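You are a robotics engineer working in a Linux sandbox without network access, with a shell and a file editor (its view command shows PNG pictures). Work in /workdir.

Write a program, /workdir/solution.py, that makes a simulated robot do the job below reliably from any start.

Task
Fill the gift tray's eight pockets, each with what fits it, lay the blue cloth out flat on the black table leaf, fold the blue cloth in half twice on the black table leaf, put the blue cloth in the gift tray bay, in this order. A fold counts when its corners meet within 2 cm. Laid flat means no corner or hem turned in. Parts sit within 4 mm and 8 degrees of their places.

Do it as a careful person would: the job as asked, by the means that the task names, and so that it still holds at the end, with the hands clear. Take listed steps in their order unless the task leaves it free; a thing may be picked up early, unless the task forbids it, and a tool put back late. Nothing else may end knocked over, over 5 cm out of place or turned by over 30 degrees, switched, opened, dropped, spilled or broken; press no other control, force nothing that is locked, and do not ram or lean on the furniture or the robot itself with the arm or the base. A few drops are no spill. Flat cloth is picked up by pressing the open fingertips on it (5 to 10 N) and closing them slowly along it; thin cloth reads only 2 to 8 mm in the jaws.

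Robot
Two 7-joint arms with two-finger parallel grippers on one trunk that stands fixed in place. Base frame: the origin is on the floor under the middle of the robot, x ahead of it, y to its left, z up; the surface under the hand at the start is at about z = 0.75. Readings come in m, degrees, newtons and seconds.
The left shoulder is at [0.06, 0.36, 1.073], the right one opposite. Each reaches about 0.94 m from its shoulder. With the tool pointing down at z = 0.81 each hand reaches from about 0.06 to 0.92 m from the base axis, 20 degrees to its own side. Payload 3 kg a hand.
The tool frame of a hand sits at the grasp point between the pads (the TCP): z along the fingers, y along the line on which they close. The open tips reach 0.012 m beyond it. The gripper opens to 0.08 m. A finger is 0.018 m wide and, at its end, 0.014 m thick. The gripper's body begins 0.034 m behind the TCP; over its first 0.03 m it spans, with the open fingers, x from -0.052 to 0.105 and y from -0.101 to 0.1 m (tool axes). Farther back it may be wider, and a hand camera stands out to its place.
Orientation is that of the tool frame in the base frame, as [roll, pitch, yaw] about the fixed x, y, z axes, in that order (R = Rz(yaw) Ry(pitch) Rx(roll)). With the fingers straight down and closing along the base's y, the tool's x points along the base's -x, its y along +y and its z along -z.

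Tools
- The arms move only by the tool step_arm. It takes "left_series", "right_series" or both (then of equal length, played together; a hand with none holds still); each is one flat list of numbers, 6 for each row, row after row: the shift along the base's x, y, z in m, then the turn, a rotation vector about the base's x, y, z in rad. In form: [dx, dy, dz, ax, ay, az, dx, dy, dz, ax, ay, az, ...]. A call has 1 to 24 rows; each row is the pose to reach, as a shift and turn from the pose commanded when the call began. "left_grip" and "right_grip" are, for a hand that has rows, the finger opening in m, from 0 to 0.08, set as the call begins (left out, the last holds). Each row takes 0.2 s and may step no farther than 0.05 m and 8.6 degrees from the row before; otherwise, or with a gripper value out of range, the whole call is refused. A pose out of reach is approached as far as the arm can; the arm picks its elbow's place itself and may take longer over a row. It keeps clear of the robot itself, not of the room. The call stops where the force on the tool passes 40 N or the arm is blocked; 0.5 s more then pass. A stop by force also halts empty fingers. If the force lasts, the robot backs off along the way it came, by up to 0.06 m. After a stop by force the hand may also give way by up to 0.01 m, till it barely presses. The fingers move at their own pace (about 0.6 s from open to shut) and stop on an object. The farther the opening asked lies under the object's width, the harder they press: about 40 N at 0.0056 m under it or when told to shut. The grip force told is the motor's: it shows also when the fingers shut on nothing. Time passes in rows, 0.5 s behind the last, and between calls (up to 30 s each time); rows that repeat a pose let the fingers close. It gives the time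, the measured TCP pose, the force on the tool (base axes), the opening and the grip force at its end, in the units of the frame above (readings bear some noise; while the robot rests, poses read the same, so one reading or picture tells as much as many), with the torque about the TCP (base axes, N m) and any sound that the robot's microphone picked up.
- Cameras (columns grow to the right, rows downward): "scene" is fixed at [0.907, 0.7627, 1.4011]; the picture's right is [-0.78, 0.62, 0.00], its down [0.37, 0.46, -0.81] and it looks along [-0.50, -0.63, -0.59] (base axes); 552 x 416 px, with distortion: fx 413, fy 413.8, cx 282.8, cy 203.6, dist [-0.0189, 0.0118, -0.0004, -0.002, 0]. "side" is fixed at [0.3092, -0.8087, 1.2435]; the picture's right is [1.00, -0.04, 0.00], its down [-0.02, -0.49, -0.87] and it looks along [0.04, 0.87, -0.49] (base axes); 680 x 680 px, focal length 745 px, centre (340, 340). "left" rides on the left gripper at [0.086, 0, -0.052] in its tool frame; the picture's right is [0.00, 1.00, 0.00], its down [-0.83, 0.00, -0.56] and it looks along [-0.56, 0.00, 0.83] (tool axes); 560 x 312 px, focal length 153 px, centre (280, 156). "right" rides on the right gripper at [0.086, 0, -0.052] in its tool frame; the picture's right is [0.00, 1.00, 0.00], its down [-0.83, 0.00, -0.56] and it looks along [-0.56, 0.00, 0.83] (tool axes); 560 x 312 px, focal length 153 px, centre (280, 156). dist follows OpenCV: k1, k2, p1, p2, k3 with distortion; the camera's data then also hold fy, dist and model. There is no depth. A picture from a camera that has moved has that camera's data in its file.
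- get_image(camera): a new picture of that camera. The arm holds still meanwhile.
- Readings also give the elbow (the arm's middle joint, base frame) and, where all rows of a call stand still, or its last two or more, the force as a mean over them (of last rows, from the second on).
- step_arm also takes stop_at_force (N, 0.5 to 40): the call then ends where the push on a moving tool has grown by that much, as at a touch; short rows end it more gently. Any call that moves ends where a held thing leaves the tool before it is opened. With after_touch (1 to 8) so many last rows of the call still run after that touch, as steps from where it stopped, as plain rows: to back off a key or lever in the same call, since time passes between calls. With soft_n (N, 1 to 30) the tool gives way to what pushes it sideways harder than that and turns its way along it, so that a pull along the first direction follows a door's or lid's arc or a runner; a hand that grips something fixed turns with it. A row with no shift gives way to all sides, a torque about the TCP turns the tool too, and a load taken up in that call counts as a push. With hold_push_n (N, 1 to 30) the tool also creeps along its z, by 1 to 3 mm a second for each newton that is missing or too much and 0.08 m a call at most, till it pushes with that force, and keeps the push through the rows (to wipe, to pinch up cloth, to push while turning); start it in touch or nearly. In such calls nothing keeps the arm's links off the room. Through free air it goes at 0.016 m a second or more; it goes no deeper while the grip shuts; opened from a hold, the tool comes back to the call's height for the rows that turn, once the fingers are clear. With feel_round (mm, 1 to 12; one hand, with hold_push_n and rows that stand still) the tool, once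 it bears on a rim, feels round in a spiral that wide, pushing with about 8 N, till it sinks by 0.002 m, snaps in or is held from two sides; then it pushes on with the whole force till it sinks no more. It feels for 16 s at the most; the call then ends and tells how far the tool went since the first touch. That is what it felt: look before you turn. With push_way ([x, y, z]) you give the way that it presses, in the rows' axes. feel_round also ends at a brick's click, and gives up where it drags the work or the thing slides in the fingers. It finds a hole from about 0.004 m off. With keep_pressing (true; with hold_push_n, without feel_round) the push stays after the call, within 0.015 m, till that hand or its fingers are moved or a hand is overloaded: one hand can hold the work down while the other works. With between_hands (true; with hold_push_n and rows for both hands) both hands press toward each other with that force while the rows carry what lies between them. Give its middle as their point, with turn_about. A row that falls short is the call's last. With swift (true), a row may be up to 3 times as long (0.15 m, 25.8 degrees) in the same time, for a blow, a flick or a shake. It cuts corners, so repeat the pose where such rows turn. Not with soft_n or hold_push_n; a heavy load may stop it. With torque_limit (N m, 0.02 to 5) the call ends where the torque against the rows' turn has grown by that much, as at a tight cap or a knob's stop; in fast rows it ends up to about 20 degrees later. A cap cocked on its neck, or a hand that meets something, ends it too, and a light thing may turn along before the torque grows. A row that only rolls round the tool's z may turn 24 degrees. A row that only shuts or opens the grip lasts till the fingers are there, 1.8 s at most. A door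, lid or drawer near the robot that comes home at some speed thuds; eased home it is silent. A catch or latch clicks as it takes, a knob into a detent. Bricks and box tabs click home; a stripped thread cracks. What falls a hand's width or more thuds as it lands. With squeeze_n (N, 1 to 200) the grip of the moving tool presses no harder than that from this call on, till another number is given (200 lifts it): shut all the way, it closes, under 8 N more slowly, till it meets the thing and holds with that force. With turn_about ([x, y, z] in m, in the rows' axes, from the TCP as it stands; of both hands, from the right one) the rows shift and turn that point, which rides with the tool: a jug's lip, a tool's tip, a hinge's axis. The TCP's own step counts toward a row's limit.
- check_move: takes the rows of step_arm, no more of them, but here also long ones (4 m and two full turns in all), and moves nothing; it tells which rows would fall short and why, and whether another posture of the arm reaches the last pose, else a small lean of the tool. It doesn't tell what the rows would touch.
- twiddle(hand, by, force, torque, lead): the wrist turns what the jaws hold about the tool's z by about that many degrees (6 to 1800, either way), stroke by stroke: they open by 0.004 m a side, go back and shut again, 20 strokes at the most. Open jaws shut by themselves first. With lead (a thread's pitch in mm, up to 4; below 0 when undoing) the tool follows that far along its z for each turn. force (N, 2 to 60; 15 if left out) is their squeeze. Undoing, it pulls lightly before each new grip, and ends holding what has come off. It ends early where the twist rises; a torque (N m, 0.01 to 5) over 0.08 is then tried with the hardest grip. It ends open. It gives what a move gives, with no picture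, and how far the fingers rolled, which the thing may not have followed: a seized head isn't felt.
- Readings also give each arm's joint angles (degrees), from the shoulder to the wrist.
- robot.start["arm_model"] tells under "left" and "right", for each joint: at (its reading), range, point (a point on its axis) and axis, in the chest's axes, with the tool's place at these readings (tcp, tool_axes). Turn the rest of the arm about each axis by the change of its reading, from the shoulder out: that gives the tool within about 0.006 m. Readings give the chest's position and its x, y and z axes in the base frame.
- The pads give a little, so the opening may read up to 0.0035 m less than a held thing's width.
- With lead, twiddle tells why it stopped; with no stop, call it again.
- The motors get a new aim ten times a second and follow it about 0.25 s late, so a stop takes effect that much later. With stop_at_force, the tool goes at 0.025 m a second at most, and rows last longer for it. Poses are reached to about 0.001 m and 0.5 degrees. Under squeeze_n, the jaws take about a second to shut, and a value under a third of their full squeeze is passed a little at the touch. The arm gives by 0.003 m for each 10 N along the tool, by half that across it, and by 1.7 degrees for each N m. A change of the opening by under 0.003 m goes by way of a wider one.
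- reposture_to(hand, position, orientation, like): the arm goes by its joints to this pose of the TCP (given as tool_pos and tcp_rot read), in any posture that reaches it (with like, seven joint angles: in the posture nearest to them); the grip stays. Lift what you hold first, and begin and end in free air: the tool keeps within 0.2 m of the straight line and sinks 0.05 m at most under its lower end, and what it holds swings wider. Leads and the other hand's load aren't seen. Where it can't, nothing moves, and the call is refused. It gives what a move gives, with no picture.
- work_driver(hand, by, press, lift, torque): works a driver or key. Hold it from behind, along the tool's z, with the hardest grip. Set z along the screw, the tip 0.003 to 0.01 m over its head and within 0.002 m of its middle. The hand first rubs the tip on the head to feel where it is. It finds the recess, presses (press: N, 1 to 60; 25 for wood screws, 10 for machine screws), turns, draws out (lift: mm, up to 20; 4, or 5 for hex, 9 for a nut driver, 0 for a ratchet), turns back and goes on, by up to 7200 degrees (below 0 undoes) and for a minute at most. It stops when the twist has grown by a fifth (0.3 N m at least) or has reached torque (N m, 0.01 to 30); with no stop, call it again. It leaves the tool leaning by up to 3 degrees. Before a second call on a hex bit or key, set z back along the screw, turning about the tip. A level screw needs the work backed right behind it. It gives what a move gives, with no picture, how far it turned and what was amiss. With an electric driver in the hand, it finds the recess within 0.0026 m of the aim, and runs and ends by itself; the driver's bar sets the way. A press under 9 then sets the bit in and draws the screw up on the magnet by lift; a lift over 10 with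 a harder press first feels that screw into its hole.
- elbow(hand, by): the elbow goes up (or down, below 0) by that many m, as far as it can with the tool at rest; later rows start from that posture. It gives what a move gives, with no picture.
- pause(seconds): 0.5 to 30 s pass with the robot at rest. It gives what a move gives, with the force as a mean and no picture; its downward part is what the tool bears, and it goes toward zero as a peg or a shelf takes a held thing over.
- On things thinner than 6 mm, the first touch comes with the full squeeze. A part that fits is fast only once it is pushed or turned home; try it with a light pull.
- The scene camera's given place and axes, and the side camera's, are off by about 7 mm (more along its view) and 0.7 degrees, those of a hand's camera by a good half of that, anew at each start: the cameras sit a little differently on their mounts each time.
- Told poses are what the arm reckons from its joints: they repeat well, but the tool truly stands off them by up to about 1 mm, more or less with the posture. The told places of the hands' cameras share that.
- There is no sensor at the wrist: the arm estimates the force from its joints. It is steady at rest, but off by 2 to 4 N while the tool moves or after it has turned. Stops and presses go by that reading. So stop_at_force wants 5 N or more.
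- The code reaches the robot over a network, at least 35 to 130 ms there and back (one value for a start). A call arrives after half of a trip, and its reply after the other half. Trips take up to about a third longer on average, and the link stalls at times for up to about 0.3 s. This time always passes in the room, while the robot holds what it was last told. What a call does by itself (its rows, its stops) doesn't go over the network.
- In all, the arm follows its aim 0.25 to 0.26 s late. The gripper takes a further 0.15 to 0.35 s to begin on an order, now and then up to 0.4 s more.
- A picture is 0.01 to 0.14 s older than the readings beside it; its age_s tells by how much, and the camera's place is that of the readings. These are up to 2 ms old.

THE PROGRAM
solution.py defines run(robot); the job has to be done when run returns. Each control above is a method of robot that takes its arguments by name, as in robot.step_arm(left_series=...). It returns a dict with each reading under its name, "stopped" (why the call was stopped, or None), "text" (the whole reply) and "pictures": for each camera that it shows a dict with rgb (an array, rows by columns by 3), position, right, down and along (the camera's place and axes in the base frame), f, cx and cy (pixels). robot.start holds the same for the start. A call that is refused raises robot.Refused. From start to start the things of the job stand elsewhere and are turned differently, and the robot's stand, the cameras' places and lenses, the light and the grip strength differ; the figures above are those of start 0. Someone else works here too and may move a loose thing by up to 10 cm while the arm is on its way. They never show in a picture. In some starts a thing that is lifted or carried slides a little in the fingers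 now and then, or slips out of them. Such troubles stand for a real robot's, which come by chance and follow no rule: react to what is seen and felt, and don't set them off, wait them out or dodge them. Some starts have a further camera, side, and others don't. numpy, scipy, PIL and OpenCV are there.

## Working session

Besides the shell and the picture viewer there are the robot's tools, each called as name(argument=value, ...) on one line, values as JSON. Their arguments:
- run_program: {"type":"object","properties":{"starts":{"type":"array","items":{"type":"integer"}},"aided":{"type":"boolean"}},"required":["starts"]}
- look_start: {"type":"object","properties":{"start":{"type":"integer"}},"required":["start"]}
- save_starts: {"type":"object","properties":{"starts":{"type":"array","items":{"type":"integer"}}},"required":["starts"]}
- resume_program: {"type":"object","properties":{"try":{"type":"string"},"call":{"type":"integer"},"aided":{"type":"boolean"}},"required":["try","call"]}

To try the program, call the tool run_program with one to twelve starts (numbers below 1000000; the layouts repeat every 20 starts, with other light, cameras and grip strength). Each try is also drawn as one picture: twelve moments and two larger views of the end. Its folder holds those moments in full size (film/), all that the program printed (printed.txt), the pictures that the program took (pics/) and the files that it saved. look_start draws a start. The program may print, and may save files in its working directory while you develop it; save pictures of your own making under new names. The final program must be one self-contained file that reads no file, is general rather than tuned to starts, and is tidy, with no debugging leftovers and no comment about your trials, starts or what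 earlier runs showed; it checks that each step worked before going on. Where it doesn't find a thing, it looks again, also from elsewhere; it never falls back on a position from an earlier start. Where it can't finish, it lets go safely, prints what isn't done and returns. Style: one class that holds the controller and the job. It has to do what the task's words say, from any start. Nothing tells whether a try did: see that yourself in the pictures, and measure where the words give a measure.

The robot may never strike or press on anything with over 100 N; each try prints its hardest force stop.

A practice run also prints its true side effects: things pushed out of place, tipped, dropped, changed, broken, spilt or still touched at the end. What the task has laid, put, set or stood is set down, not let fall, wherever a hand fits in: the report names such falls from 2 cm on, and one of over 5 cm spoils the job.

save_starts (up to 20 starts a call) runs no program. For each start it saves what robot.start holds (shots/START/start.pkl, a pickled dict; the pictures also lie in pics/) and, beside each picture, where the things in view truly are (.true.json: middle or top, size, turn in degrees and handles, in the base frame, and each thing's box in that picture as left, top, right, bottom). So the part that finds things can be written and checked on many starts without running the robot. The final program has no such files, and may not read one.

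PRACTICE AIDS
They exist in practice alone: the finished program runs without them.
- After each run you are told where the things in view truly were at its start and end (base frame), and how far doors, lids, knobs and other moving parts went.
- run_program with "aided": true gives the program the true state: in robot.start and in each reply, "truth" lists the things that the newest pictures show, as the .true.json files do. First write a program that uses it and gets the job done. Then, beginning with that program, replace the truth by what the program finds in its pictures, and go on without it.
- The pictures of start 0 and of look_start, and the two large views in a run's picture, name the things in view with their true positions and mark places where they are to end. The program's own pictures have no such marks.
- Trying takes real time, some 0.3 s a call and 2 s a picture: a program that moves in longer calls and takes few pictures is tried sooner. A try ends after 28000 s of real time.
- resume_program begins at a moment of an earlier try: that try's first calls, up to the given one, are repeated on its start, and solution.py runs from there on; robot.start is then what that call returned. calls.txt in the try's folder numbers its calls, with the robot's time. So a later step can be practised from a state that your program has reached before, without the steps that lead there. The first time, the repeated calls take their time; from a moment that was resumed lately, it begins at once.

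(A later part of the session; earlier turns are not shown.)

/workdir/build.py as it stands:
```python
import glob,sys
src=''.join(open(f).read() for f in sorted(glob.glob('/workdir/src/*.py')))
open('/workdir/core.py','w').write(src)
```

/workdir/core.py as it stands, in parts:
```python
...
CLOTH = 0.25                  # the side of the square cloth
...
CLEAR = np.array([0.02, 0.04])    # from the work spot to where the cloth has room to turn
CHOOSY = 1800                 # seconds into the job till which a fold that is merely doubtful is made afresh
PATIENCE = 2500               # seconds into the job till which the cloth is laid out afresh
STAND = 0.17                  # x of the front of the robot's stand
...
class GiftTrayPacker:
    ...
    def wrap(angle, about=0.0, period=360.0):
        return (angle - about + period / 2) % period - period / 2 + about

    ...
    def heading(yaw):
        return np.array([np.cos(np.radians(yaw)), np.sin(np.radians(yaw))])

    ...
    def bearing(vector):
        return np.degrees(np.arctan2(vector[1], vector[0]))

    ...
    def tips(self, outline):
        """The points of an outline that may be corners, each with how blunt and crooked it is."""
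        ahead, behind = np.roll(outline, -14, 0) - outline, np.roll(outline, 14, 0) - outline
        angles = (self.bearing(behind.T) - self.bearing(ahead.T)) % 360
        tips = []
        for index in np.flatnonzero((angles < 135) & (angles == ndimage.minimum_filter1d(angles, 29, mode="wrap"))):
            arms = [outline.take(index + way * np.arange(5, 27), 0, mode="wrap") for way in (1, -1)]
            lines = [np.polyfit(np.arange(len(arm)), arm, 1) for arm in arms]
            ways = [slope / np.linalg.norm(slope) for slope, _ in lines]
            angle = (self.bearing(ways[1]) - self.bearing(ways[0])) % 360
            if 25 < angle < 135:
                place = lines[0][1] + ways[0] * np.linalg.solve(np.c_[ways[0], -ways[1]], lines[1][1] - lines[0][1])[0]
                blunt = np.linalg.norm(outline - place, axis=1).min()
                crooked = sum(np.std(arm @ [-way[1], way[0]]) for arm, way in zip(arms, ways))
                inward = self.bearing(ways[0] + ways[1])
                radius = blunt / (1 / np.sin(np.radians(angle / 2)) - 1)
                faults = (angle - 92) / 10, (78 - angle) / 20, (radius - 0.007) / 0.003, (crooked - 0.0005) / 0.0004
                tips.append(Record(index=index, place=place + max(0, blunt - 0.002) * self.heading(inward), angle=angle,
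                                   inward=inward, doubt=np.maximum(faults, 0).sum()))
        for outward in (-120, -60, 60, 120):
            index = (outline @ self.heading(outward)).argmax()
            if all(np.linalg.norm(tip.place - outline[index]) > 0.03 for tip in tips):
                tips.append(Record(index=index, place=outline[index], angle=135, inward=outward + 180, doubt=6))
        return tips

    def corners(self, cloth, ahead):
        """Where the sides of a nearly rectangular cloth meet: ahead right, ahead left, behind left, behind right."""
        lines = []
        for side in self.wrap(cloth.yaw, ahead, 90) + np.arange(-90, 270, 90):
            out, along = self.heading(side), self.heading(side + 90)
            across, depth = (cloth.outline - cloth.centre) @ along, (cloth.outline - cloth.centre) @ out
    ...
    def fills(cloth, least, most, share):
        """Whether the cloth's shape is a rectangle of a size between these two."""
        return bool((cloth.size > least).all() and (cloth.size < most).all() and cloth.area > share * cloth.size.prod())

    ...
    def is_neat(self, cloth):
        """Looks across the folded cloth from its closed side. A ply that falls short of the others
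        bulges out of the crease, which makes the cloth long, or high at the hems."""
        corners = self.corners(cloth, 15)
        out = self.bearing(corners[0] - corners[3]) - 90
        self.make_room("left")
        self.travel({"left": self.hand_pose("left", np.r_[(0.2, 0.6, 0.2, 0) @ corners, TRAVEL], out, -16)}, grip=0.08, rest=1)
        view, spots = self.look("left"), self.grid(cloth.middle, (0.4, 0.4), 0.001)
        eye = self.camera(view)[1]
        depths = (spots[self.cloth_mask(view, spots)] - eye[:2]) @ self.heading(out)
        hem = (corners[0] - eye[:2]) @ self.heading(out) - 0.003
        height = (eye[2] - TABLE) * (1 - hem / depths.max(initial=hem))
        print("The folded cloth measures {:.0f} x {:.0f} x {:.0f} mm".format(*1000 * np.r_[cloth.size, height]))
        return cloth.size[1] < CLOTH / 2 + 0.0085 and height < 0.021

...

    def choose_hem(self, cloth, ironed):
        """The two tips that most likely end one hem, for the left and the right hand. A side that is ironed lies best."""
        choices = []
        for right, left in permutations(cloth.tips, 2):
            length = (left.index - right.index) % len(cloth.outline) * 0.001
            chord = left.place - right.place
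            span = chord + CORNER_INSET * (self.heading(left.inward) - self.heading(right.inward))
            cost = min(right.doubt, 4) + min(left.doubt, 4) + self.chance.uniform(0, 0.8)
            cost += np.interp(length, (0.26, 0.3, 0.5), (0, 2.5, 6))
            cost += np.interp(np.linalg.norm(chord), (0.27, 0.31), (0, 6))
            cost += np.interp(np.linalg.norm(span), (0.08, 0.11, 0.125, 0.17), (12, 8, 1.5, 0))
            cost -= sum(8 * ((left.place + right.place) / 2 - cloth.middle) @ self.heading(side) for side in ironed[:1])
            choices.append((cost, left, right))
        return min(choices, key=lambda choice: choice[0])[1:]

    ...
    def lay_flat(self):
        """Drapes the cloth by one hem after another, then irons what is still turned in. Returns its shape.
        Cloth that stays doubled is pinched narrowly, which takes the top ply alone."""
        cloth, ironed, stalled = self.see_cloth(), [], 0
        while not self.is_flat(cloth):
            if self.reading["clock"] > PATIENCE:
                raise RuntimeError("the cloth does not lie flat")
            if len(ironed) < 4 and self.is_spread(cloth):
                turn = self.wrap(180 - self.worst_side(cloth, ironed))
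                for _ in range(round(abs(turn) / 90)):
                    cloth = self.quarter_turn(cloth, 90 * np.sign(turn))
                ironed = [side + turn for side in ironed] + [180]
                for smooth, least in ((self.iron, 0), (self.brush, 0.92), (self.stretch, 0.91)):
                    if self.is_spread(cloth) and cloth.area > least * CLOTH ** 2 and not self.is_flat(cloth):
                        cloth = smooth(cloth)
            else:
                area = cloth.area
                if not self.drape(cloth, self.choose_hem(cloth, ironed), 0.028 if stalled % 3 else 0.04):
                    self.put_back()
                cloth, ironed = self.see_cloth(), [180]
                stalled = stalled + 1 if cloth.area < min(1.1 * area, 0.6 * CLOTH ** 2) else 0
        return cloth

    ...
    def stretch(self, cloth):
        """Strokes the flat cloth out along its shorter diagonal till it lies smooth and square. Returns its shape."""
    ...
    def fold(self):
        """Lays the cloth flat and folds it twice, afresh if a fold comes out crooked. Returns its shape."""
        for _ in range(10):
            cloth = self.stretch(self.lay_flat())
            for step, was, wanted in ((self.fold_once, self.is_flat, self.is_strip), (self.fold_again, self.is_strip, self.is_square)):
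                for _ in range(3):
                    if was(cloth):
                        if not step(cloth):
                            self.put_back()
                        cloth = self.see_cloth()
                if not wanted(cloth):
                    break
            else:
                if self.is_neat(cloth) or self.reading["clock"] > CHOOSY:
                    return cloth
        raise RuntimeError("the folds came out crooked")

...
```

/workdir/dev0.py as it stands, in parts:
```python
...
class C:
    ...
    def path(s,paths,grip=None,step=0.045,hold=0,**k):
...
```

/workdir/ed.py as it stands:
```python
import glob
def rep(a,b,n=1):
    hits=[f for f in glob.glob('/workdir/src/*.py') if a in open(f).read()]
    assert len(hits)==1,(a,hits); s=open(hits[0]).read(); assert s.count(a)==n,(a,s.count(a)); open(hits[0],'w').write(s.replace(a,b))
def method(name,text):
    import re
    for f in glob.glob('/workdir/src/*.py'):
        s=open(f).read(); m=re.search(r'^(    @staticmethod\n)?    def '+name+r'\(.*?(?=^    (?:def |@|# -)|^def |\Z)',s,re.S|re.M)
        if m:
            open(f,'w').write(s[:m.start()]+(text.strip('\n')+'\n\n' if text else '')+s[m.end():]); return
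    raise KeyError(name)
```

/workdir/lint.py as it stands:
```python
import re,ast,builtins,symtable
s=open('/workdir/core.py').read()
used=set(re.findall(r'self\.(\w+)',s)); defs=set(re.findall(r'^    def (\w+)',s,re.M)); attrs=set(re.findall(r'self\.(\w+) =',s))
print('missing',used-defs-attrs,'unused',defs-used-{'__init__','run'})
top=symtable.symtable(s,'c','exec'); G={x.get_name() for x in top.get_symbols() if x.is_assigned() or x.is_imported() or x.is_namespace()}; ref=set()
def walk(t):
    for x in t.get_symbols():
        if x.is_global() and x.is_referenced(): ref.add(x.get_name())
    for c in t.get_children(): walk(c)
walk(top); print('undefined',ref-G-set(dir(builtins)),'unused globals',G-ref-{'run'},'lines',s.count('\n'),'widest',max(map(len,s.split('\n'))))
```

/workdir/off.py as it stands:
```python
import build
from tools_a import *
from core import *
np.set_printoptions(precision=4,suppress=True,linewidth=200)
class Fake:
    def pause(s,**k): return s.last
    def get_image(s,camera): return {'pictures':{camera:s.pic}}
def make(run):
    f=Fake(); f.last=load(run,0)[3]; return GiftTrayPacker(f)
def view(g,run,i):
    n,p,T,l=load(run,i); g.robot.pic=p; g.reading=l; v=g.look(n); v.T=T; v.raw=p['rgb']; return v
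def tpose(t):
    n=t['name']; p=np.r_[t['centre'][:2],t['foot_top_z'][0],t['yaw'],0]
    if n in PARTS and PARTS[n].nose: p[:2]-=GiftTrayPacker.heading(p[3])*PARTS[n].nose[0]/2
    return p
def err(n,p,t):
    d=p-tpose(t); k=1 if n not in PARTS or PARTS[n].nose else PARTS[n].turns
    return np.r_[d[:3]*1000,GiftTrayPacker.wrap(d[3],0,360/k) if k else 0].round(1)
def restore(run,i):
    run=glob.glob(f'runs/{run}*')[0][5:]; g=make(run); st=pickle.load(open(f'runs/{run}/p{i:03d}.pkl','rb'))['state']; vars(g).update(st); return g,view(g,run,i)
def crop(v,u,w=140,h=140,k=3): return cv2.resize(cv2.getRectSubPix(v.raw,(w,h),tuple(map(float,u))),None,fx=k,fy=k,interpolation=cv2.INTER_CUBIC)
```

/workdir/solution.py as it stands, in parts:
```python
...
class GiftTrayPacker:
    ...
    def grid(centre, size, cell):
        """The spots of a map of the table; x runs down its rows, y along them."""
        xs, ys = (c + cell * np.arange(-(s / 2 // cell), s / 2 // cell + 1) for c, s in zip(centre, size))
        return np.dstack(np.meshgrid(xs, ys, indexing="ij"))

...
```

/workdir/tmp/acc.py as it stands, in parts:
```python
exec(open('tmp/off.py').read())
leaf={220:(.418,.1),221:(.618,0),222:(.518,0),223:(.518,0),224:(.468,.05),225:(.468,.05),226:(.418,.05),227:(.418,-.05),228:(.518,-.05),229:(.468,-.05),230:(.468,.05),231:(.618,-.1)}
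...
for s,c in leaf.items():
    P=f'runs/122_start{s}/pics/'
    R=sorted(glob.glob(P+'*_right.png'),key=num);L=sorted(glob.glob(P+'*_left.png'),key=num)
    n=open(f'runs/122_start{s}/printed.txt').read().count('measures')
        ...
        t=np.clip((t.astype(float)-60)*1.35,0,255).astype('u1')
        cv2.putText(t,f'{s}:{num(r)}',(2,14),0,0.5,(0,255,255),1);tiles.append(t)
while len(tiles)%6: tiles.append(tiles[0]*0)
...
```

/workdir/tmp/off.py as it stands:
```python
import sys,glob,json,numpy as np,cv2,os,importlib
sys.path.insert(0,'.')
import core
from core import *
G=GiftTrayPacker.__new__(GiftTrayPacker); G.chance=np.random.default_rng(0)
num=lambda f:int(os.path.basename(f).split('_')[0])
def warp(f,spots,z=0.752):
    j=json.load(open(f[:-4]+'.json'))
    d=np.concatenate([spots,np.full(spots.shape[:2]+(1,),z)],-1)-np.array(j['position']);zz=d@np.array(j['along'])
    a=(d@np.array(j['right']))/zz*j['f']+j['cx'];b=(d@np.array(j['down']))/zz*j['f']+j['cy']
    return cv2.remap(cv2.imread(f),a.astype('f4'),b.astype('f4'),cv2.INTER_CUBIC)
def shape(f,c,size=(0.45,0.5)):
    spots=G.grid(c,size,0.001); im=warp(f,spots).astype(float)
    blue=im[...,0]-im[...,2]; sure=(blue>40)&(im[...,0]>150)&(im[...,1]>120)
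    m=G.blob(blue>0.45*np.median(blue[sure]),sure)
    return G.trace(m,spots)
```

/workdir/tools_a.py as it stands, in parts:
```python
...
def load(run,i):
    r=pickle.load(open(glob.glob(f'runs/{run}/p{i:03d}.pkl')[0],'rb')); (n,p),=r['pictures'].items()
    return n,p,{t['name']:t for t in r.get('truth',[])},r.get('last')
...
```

View /workdir/tmp/acc.png

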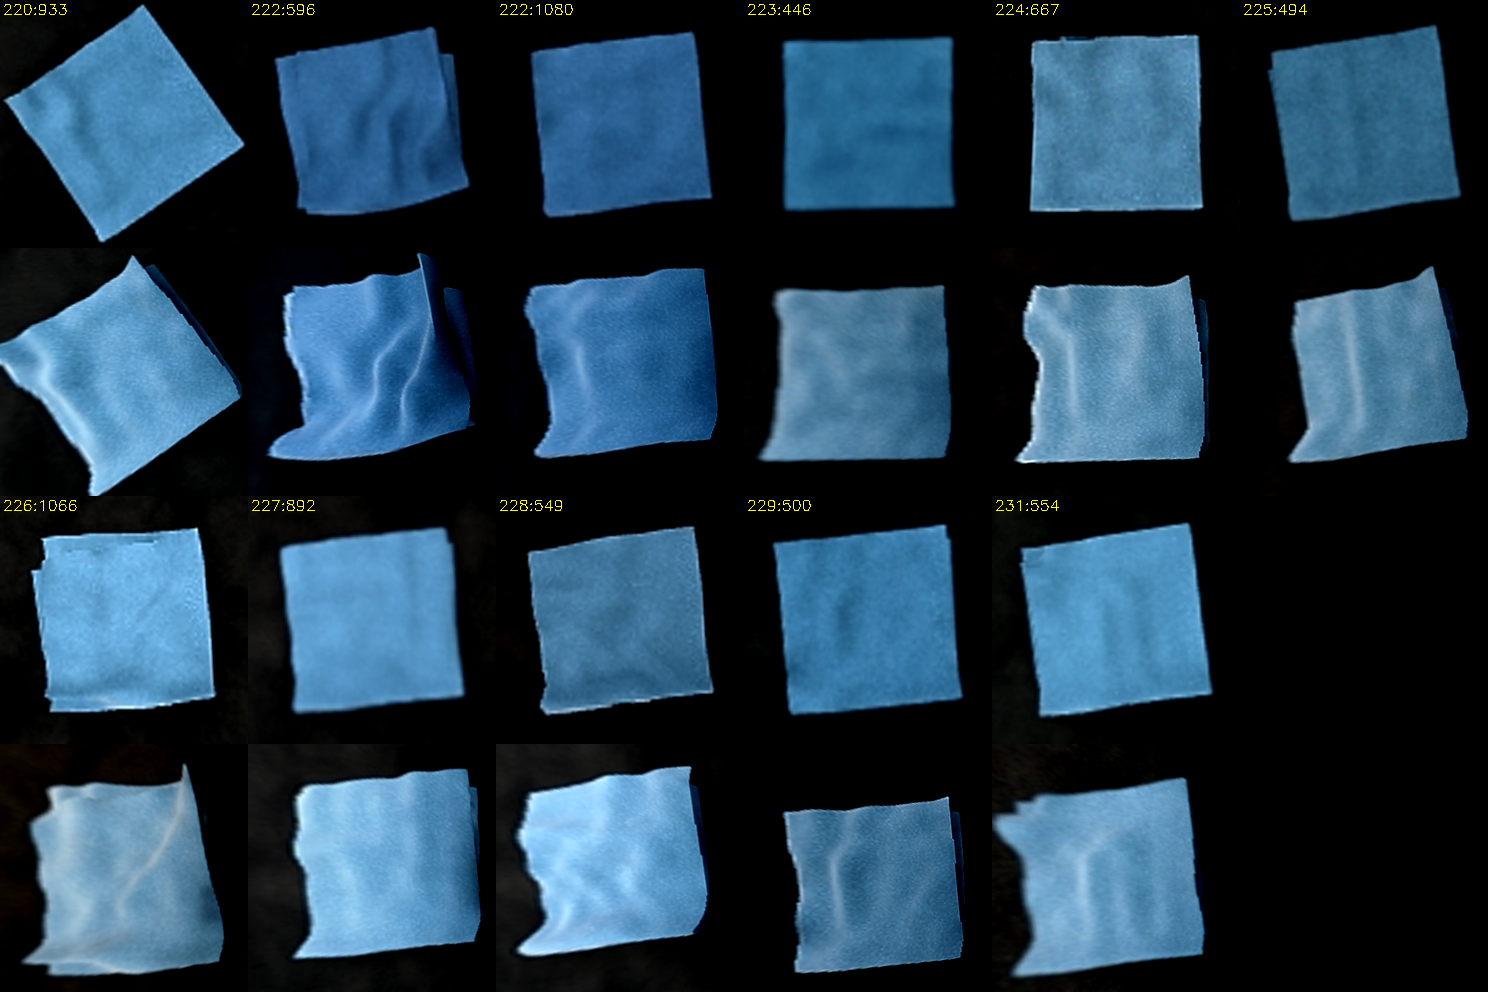

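```bash
cd /workdir && cat > tmp/rej.py <<'E'
exec(open('tmp/off.py').read())
tiles=[]
for s in (220,221,222,224,226,227,230):
    P=f'runs/122_start{s}/pics/'
    R=[f for f in sorted(glob.glob(P+'*_right.png'),key=num) if num(f)>380]
    prev=None
    for r in R:
        j=json.load(open(r[:-4]+'.json'));p,a=np.array(j['position']),np.array(j['along']);c=(p+a*(0.75-p[2])/a[2])[:2]
        try: cl=shape(r,c)
        except Exception as e: prev=None; continue
        strip=abs(cl.size[0]-.125)<.015 and abs(cl.size[1]-.25)<.02 and cl.area>0.88*cl.size.prod()
        if prev and not strip:
            print(s,num(prev[0]),(prev[1].size*1000).round(),num(r),(cl.size*1000).round(1),round(cl.area/cl.size.prod(),3),cl.middle.round(3))
            sp=G.grid(cl.middle,(0.2,0.2),0.0008)[:248,:248]
            t=np.ascontiguousarray(warp(r,sp,0.757))
            t=np.clip((t.astype(float)-60)*1.3,0,255).astype('u1')
            cv2.putText(t,f'{s}:{num(r)}',(2,14),0,0.5,(0,255,255),1);tiles.append(t)
        prev=(r,cl) if strip else None
while len(tiles)%6: tiles.append(tiles[0]*0)
A=np.vstack([np.hstack(tiles[i:i+6]) for i in range(0,len(tiles),6)])
fs=[f for f in sorted(glob.glob('runs/122_start226/pics/*.png'),key=num) if 1070<num(f)<1113]
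print([os.path.basename(f) for f in fs])
B=np.hstack([cv2.resize(cv2.imread(f),(496,276)) for f in fs[:3]])
cv2.imwrite('tmp/rej.png',np.vstack([A,B]))
E
python3 tmp/rej.py 2>/dev/null; sed -n 1508,1598p solution.py
```

```text
220 680 [129. 252.] 712 [137.3 145.1] 0.869 [0.413 0.055]
220 902 [126. 257.] 933 [128.3 128.4] 0.975 [0.416 0.054]
221 650 [128. 250.] 681 [135.1 140.6] 0.882 [ 0.599 -0.035]
221 1000 [127. 254.] 1030 [146.8 220.5] 0.685 [ 0.584 -0.009]
221 1176 [128. 252.] 1205 [139.3 141.9] 0.86 [ 0.611 -0.04 ]
222 562 [126. 245.] 594 [129.9 131.9] 0.91 [ 0.52  -0.055]
222 739 [129. 243.] 762 [184.  295.8] 0.513 [ 0.523 -0.005]
222 901 [124. 245.] 931 [132.2 143. ] 0.88 [ 0.522 -0.059]
222 1048 [124. 246.] 1078 [125.5 127.8] 0.958 [ 0.522 -0.055]
224 634 [126. 252.] 665 [128. 130.] 0.966 [ 0.454 -0.053]
226 589 [124. 247.] 621 [133.9 149.9] 0.839 [ 0.392 -0.047]
226 1034 [123. 252.] 1064 [124.5 130.9] 0.936 [ 0.404 -0.055]
227 784 [122. 242.] 806 [243.2 246.9] 0.951 [ 0.412 -0.006]
227 860 [124. 245.] 890 [128.4 130.3] 0.945 [ 0.421 -0.059]
230 565 [129. 257.] 596 [139.8 149.7] 0.875 [ 0.451 -0.029]
['1078_right.png', '1093_right.png', '1112_right.png']
    def take_folded(self, cloth, apex):
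        """Slides the folded cloth up to the tray and grips the corner where its creases meet, which now points that way.
        The fingertips sweep in from both sides just over the leaf, so that the plies keep their places."""
        start = self.way_in()[0]
        start[0] = np.clip(start[0], self.leaf[0] - 0.085, self.leaf[0] + 0.06)
        turn = self.wrap(start[3] - self.wrap(cloth.yaw + 45, apex, 90))
        cloth = self.slide(cloth, (cloth.middle, 0), (start[:2], turn))
        corner = self.corners(cloth, start[3] - 45)[1]
        apex = self.bearing(corner - cloth.middle)
        if self.travel({"right": self.towing_pose(np.r_[corner - APEX_INSET * self.heading(apex), 0.015, apex])}, grip=0.06):
            self.level(["right"], TOUCH + 0.001, step=0.005, stop_at_force=10)
            self.level(["right"], TOUCH - 0.005, step=0.0005, stop_at_force=5)
            self.level(["right"], self.measured("right")[0][2] + 0.0006)
            if self.nip(["right"]):
                return True
        return not self.let_go(["right"])

    def bay(self):
        return self.to_base(self.tray, (0, BAY_Y, 0))[:2]

    def way_in(self):
        """The folded cloth's way into the bay, as (x, y, height, bearing of its corner): first where its middle
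        starts, then where the corner is drawn. It comes in aslant, from the side that is clear of the slender vial."""
        way = self.wrap(self.tray[3], -90, 90)
        side = np.sign((self.seat("screw vial")[:2] - self.bay()) @ self.heading(way + 90))
        rim, end = ((self.tray_corners() - self.bay()) @ self.heading(way)).min(), CLOTH / 4 - APEX_INSET / np.sqrt(2)
        if rim > -0.12:
            steps = [(rim - 0.11, -0.06, 0, 18), (0, -0.025, 0.035, 32), (end - 0.01, end - 0.04, 0.02, 45)]
        else:
            steps = [(rim - 0.11, -0.085, 0, 5), (rim + 0.12, -0.07, 0.055, 8), (0, -0.02, 0.05, 26),
                     (end - 0.018, end - 0.032, 0.035, 40)]
        return [np.r_[self.bay() + far * self.heading(way) + side * aside * self.heading(way + 90), z, way + side * turn]
                for far, aside, z, turn in steps + [(end, end, TRAY_FLOOR + 0.004, 45)]]

    def towing_pose(self, step):
        """The right hand's pose at a step of the way into the bay, turned so that the wrist can follow it to the end."""
        last = self.way_in()[-1][3]
        return np.r_[self.in_reach("right", step[:2], 0.29), TOUCH + step[2], step[3] + self.wrap(last, 0, 180) - last, 0]

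    def tow(self):
        """Draws the folded cloth by its corner over the rim and into the bay. It never hangs, so no ply drops out."""
        poses = [self.towing_pose(step) for step in self.way_in()[1:]]
        poses.insert(0, self.at_height(self.pose["right"], poses[0][2]))
        return all(self.lower("right", pose, step=0.012) and self.has_cloth(["right"]) for pose in poses)

    def tray_corners(self):
        return self.to_base(self.tray, self.box(*np.outer(TRAY / 2, (-1, 1)), (0,)))[:, :2]

    def choose_spot(self):
        """The spot on the leaf for the work on the cloth: before the robot, and clear of the tray."""
        self.spot = self.cloth_at = np.array([self.leaf[0] - 0.02, max(0, self.tray_corners()[:, 1].max() + CLOTH / 2 + 0.04)])

    def see_bay(self):
        """Looks down on the tray. Returns spots round the bay, and how bright blue they are."""
        self.make_room("right")
        for _ in range(3):
            self.travel({"right": self.lookout("right", self.to_base(self.tray, (0, BAY_Y / 2, 0)), 0.24)}, grip=0.08, rest=1)
            view = self.look("right")
            pose = self.spot_tray(view, self.tray)
            if pose is not None and self.fit_tray([view], pose, reaches=(2,))[1] > 0.5:
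                self.tray = pose
                spots = self.grid(self.bay(), (0.36, 0.5), 0.001)
                blue = view.rgb[..., 1] * (self.likeness(view, CLOTH_COLOUR) + self.likeness(view, TRAY_COLOUR) > 0.5)
                return spots, self.chart(view, blue, spots, TABLE + TRAY_FLOOR + 0.004)
            self.find_tray()
        raise RuntimeError("the gift tray's bay was not found")

    def settle_in_bay(self, bare):
        """Slides the cloth in if it lies over the bay's rim. Tells whether it lies in the bay with its folds intact;
        if it does not, it is taken back to the work spot."""
        for tries_left in (2, 1, 0):
            spots, shades = self.see_bay()
            middle = self.bay()
            covered = self.blob(shades > 1.3 * bare, self.outside(spots, self.tray, TRAY, self.tray[3]) < 0)
            if covered.sum() < 4000:
                return False
            cloth = self.trace(covered, spots)
            inside = np.mean(self.outside(spots[covered], middle, BAY, self.tray[3]) < 0.003)
            if inside > 0.99 and self.is_square(cloth, 0.003):
                return True
            start = self.hand_pose("right", np.r_[self.in_reach("right", cloth.middle, 0.28), TOUCH + 0.012], 0)
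            if not (tries_left and 0.6 < inside <= 0.99):
                break
            if self.press({"right": start}, 0.04, 5):
                self.go("right", self.pose["right"] + np.r_[middle - cloth.middle, 0, self.wrap(self.tray[3] - cloth.yaw, 0, 90), 0],
                        step=0.005, hold_push_n=5)
            self.level(["right"], TRAVEL)
        any(self.pinch({"right": start}, opening) for opening in (0.04, 0.05, 0.06))
        self.put_back()
        return False
```

View /workdir/tmp/rej.png

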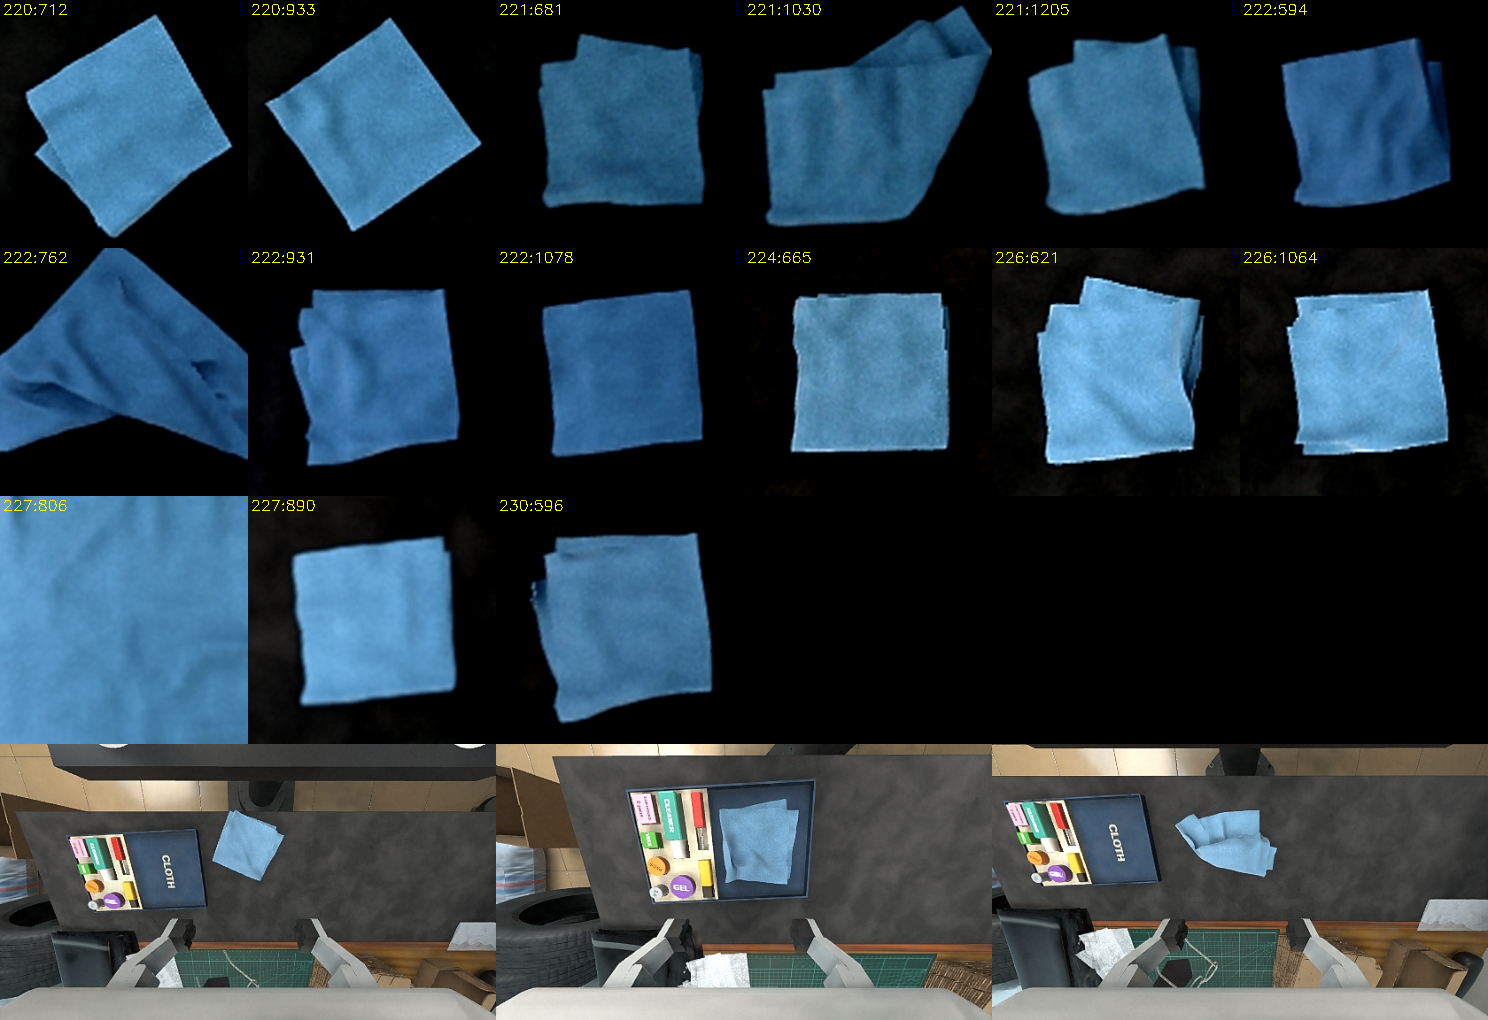

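```bash
cd /workdir && python3 - <<'E'
from ed import *
rep('''    def choose_hem(self, cloth, ironed):
        """The two tips that most likely end one hem, for the left and the right hand. A side that is ironed lies best."""''',
'''    def choose_hem(self, cloth, ironed, stalled):
        """The two tips that most likely end one hem, for the left and the right hand. A side that is ironed lies best.
        After drapes that opened nothing, the tips that were held, which lie abreast, give way to others."""''',1)
rep('''            cost = min(right.doubt, 4) + min(left.doubt, 4) + self.chance.uniform(0, 0.8)
''','''            cost = min(right.doubt, 4) + min(left.doubt, 4) + self.chance.uniform(0, np.interp(stalled, (2, 6), (0.8, 3)))
            cost += np.interp(stalled, (0, 1, 3), (0, 1, 8)) * (abs(self.wrap(self.bearing(chord) - 90)) < 25)
''',1)
rep('self.choose_hem(cloth, ironed), 0.028','self.choose_hem(cloth, ironed, stalled), 0.028',1)
rep('''        return cloth.size[1] < CLOTH / 2 + 0.0085 and height < 0.021''','''        return self.fills(cloth, 0, CLOTH / 2 + 0.0085, 0.955) and height < 0.0175''',1)
rep('''        for _ in range(10):
            cloth = self.stretch(self.lay_flat())''','''        for _ in range(25):
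            cloth = self.stretch(self.lay_flat())''',1)
rep('CHOOSY = 1800 ','CHOOSY = 5500 ',1)
rep('PATIENCE = 2500 ','PATIENCE = 9500 ',1)
E
python3 build.py && python3 lint.py | tail -2 && diff core.py solution.py; cat > tmp/hem.py <<'E'
exec(open('tmp/off.py').read())
tiles=[]
for s,ns in ((230,(600,635,671,703,738,803,865,932,1017,1070,1130,1228)),(226,(623,675,735,772,1114,1197))):
    for n in ns:
        r=f'runs/122_start{s}/pics/{n}_right.png'
        j=json.load(open(r[:-4]+'.json'));p,a=np.array(j['position']),np.array(j['along']);c=(p+a*(0.75-p[2])/a[2])[:2]
        cl=shape(r,c)
        N=248;k=0.42/N;u=(np.arange(N)-N/2)*k
        sp=np.stack(np.meshgrid(-u,-u,indexing='ij'),-1)+cl.middle
        t=np.ascontiguousarray(warp(r,sp));px=lambda q:tuple(int(v) for v in (N/2-(q-cl.middle)/k)[::-1])
        for tip in cl.tips: cv2.putText(t,f'{tip.doubt:.0f}',px(tip.place),0,0.45,(255,255,255),1)
        for st,col,w in ((0,(0,0,255),5),(2,(0,255,255),3),(3,(0,160,0),2),(6,(255,0,255),1)):
            l,r_=G.choose_hem(cl,[180],st);cv2.arrowedLine(t,px(r_.place),px(l.place),col,w,tipLength=0.06)
        cv2.putText(t,f'{s}:{n}',(2,14),0,0.5,(0,255,255),1);tiles.append(t)
cv2.imwrite('tmp/hem.png',np.vstack([np.hstack(tiles[i:i+6]) for i in range(0,len(tiles),6)]))
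E
python3 tmp/hem.py
```

```text
missing set() unused set()
undefined set() unused globals set() lines 1645 widest 139
36,37c36,37
< CHOOSY = 5500                 # seconds into the job till which a fold that is merely doubtful is made afresh
< PATIENCE = 9500               # seconds into the job till which the cloth is laid out afresh
---
> CHOOSY = 1800                 # seconds into the job till which a fold that is merely doubtful is made afresh
> PATIENCE = 2500               # seconds into the job till which the cloth is laid out afresh
1111c1111
<         return self.fills(cloth, 0, CLOTH / 2 + 0.0085, 0.955) and height < 0.0175
---
>         return cloth.size[1] < CLOTH / 2 + 0.0085 and height < 0.021
1264,1266c1264,1265
<     def choose_hem(self, cloth, ironed, stalled):
<         """The two tips that most likely end one hem, for the left and the right hand. A side that is ironed lies best.
<         After drapes that opened nothing, the tips that were held, which lie abreast, give way to others."""
---
>     def choose_hem(self, cloth, ironed):
>         """The two tips that most likely end one hem, for the left and the right hand. A side that is ironed lies best."""
1272,1273c1271
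<             cost = min(right.doubt, 4) + min(left.doubt, 4) + self.chance.uniform(0, np.interp(stalled, (2, 6), (0.8, 3)))
<             cost += np.interp(stalled, (0, 1, 3), (0, 1, 8)) * (abs(self.wrap(self.bearing(chord) - 90)) < 25)
---
>             cost = min(right.doubt, 4) + min(left.doubt, 4) + self.chance.uniform(0, 0.8)
1415c1413
<                 if not self.drape(cloth, self.choose_hem(cloth, ironed, stalled), 0.028 if stalled % 3 else 0.04):
---
>                 if not self.drape(cloth, self.choose_hem(cloth, ironed), 0.028 if stalled % 3 else 0.04):
1495c1493
<         for _ in range(25):
---
>         for _ in range(10):
```

View /workdir/tmp/hem.png

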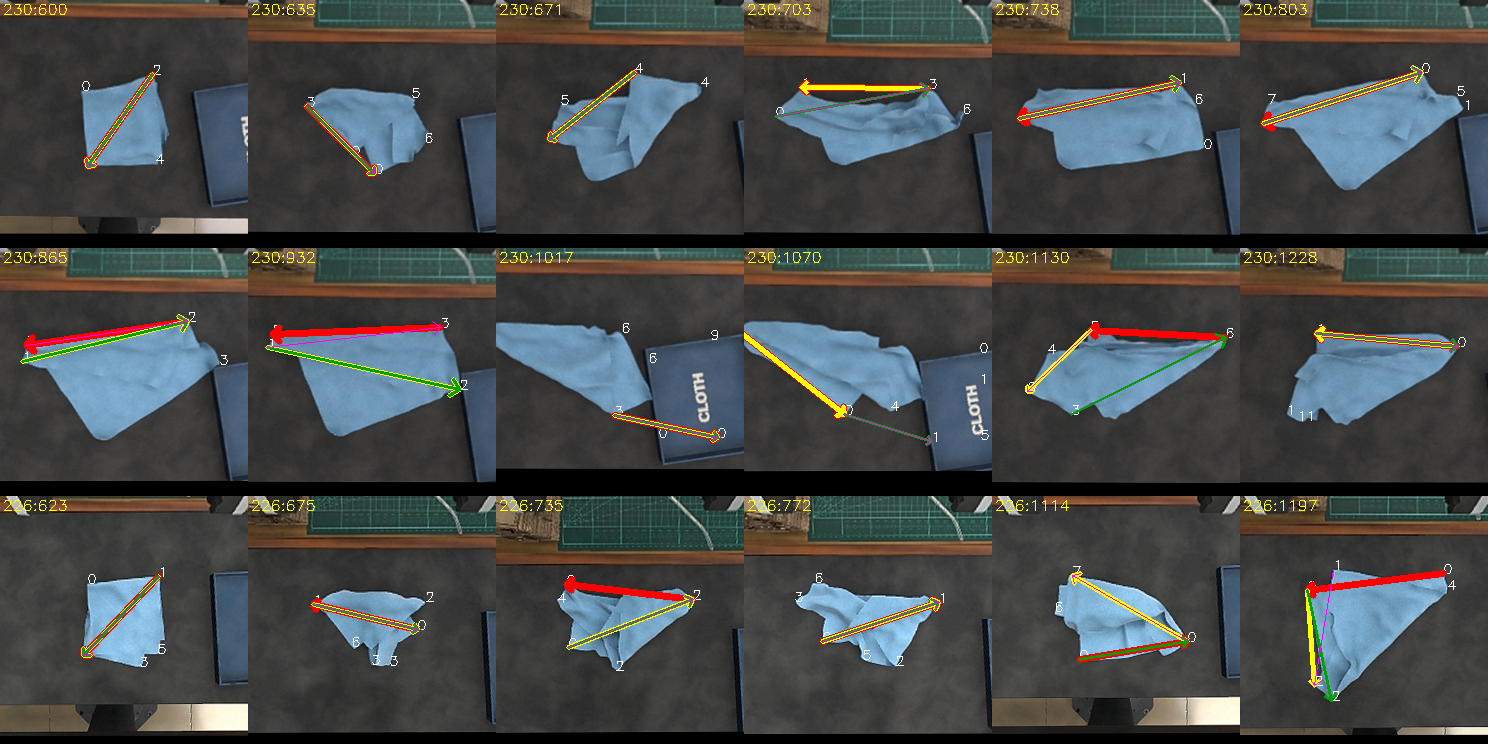

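```bash
cd /workdir && python3 - <<'E'
from ed import *
rep('''        After drapes that opened nothing, the tips that were held, which lie abreast, give way to others."""
        choices = []
        for right, left in permutations(cloth.tips, 2):''','''        After drapes that opened nothing, the end that hung lowest is preferred."""
        choices, lowest = [], self.blunt_end(cloth.outline, 180)
        for right, left in permutations(cloth.tips + ([lowest] if stalled else []), 2):''',1)
rep('''            cost += np.interp(stalled, (0, 1, 3), (0, 1, 8)) * (abs(self.wrap(self.bearing(chord) - 90)) < 25)
''','''            cost += np.interp(stalled, (0, 1, 3), (0, 40, 140)) * (min(left.place[0], right.place[0]) - lowest.place[0])
''',1)
rep('''        for outward in (-120, -60, 60, 120):
            index = (outline @ self.heading(outward)).argmax()
            if all(np.linalg.norm(tip.place - outline[index]) > 0.03 for tip in tips):
                tips.append(Record(index=index, place=outline[index], angle=135, inward=outward + 180, doubt=6))
        return tips
''','''        for outward in (-120, -60, 60, 120):
            end = self.blunt_end(outline, outward)
            if all(np.linalg.norm(tip.place - end.place) > 0.03 for tip in tips):
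                tips.append(end)
        return tips

    def blunt_end(self, outline, outward):
        """The point of an outline that lies farthest that way, as a very doubtful tip."""
        index = (outline @ self.heading(outward)).argmax()
        return Record(index=index, place=outline[index], angle=135, inward=outward + 180, doubt=6)
''',1)
E
python3 build.py && python3 lint.py | tail -2; sed -i 's/m=G.blob(blue>0.45\*np.median(blue\[sure\]),sure)/m=G.blob((blue>0.45*np.median(blue[sure]))\&(ndimage.binary_dilation(sure,iterations=4)),sure)/' tmp/off.py; python3 tmp/hem.py
```

```text
missing set() unused set()
undefined set() unused globals set() lines 1650 widest 139
```

View /workdir/tmp/hem.png

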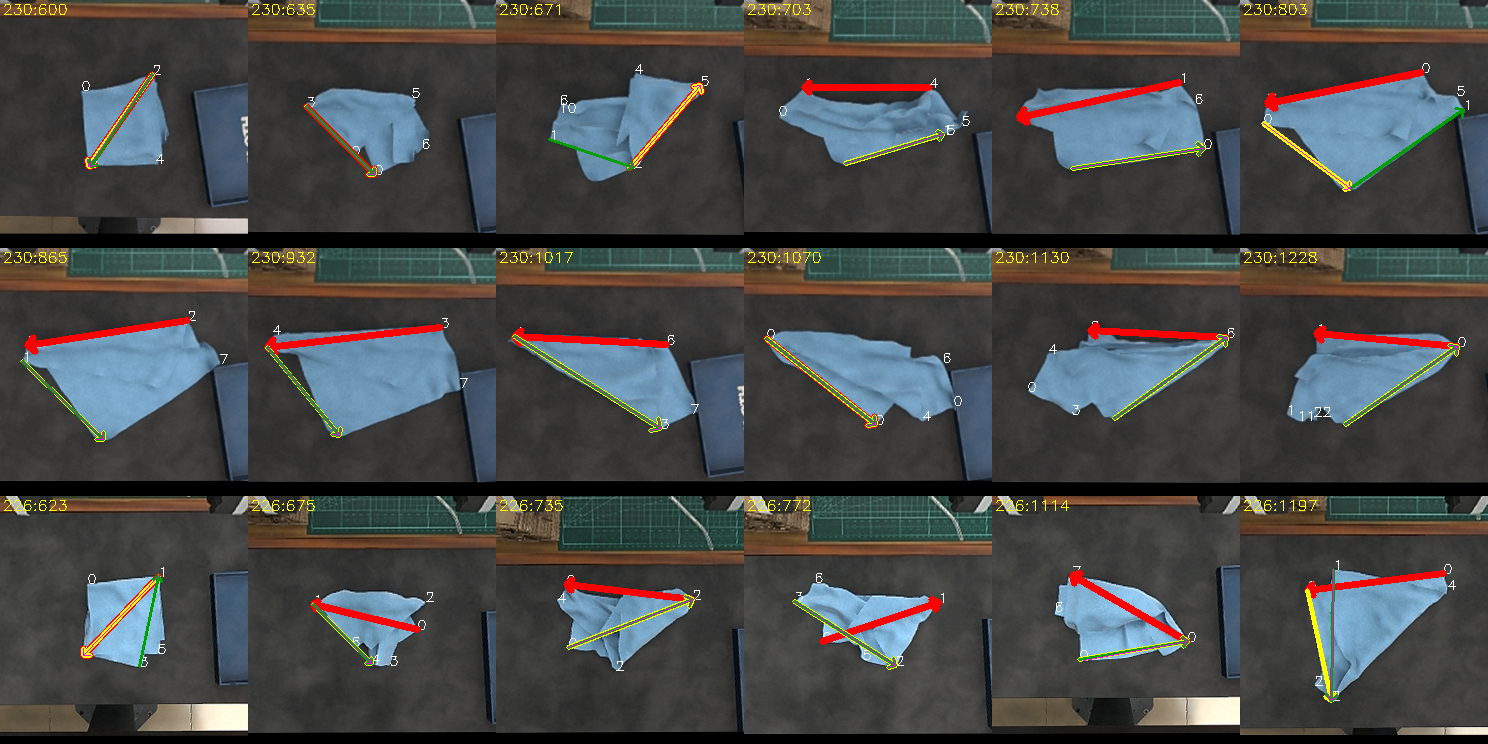

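```bash
cd /workdir && cp solution.py tmp/solution_122.py && cp core.py solution.py && rm -rf tmp/src_123 && cp -r src tmp/src_123 && python3 -c "import solution"
```

```text
(no output)
```

run_program(starts=[223])

```text
start 223: the program ran to its end; ended at 866 s after 492 calls; force stops 0; side effects: none; picture: runs/123_start223/film.png
truly, at the start (base frame, m): gift tray middle [0.48, -0.348, 0.758], turned 6.0 degrees; cleaner bottle middle [0.388, 0.038, 0.763], turned 84.0 degrees; mini driver middle [0.472, 0.251, 0.758], turned -21.0 degrees; lens brush middle [0.527, 0.126, 0.759], turned -108.0 degrees; gel pot middle [0.653, 0.066, 0.761], turned 140.0 degrees; pad pot middle [0.672, 0.167, 0.76], turned -132.0 degrees; screw vial middle [0.548, 0.396, 0.763], turned 73.0 degrees; hook box middle [0.485, 0.342, 0.759], turned -152.0 degrees; wax cube middle [0.6, 0.17, 0.761], turned -30.0 degrees; blue cloth middle [0.566, -0.02, 0.765], its own corners [[0.513, 0.067, 0.758], [0.512, -0.047, 0.752], [0.579, -0.131, 0.751], [0.638, 0.053, 0.767]], 36% lying open; black table leaf top [0.518, 0.0, 0.75], turned -90.0 degrees; gift tray bay top [0.473, -0.289, 0.753], turned 6.0 degrees; box near end wall middle [0.746, 0.166, 0.806], turned to 3.0 degrees (shut 0.0, open 90.0); corner tab middle [0.754, 0.212, 0.805], turned to 0.0 degrees (shut 0.0, open 90.0); corner tab middle [0.753, 0.21, 0.803], turned to 0.0 degrees (shut 0.0, open 90.0); box near end wall middle [0.745, 0.164, 0.803], turned to 0.0 degrees (shut 0.0, open 90.0)
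truly, at the end (base frame, m): gift tray middle [0.479, -0.347, 0.758], turned 6.0 degrees; cleaner bottle middle [0.452, -0.425, 0.767], turned 7.0 degrees; mini driver middle [0.442, -0.388, 0.762], turned 6.0 degrees; lens brush middle [0.535, -0.378, 0.763], turned 6.0 degrees; gel pot middle [0.551, -0.42, 0.765], turned -138.0 degrees; pad pot middle [0.516, -0.458, 0.764], turned -132.0 degrees; screw vial middle [0.56, -0.459, 0.767], turned 71.0 degrees; hook box middle [0.429, -0.469, 0.763], turned -174.0 degrees; wax cube middle [0.474, -0.464, 0.765], turned -83.0 degrees; blue cloth middle [0.47, -0.294, 0.759], its own corners [[0.4, -0.255, 0.755], [0.407, -0.245, 0.756], [0.403, -0.244, 0.759], [0.406, -0.25, 0.769]], 25% lying open; black table leaf top [0.518, 0.0, 0.75], turned -90.0 degrees; gift tray bay top [0.473, -0.289, 0.753], turned 6.0 degrees; torn plastic bag middle [0.665, 0.534, 0.752], its own corners [[0.621, 0.433, 0.752], [0.713, 0.433, 0.751], [0.713, 0.643, 0.753], [0.621, 0.643, 0.753]], 100% lying open
truly, parts that move: box near end wall turns from 0 (shut) to 90 (open) degrees: 3 at the start, 3 to 3 on the way, 3 at the end; corner tab turns from 0 (shut) to 90 (open) degrees: 0 at the start, 0 to 5 on the way, 5 at the end; corner tab turns from 0 (shut) to 90 (open) degrees: 0 at the start, 0 to 0 on the way, 0 at the end; box near end wall turns from 0 (shut) to 90 (open) degrees: 0 at the start, 0 to 0 on the way, 0 at the end; lid ear turns from 0 (shut) to 90 (open) degrees: 90 at the start, 90 to 90 on the way, 90 at the end; lid ear turns from 0 (shut) to 90 (open) degrees: 0 at the start, 0 to 0 on the way, 0 at the end; lid ear turns from 0 (shut) to 90 (open) degrees: 0 at the start, 0 to 0 on the way, 0 at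 the end; corner tab turns from 0 (shut) to 90 (open) degrees: 0 at the start, 0 to 90 on the way, 0 at the end
Done: filling the pockets
The folded cloth measures 130 x 132 x 12 mm
Done: laying the cloth flat, folding it and putting it in the bay
Done: the last look at the pockets
```

```bash
cd /workdir && diff runs/122_start223/calls.txt runs/123_start223/calls.txt | head -8; wc -l runs/12[23]_start223/calls.txt
```

```text
5,429c5,492
< 5 5.2 s step_arm
< 6 5.2 s get_image
< 7 7.0 s step_arm
< 8 7.1 s get_image
< 9 10.1 s step_arm
< 10 10.1 s get_image
< 11 13.1 s step_arm
  429 runs/122_start223/calls.txt
  492 runs/123_start223/calls.txt
  921 total
```

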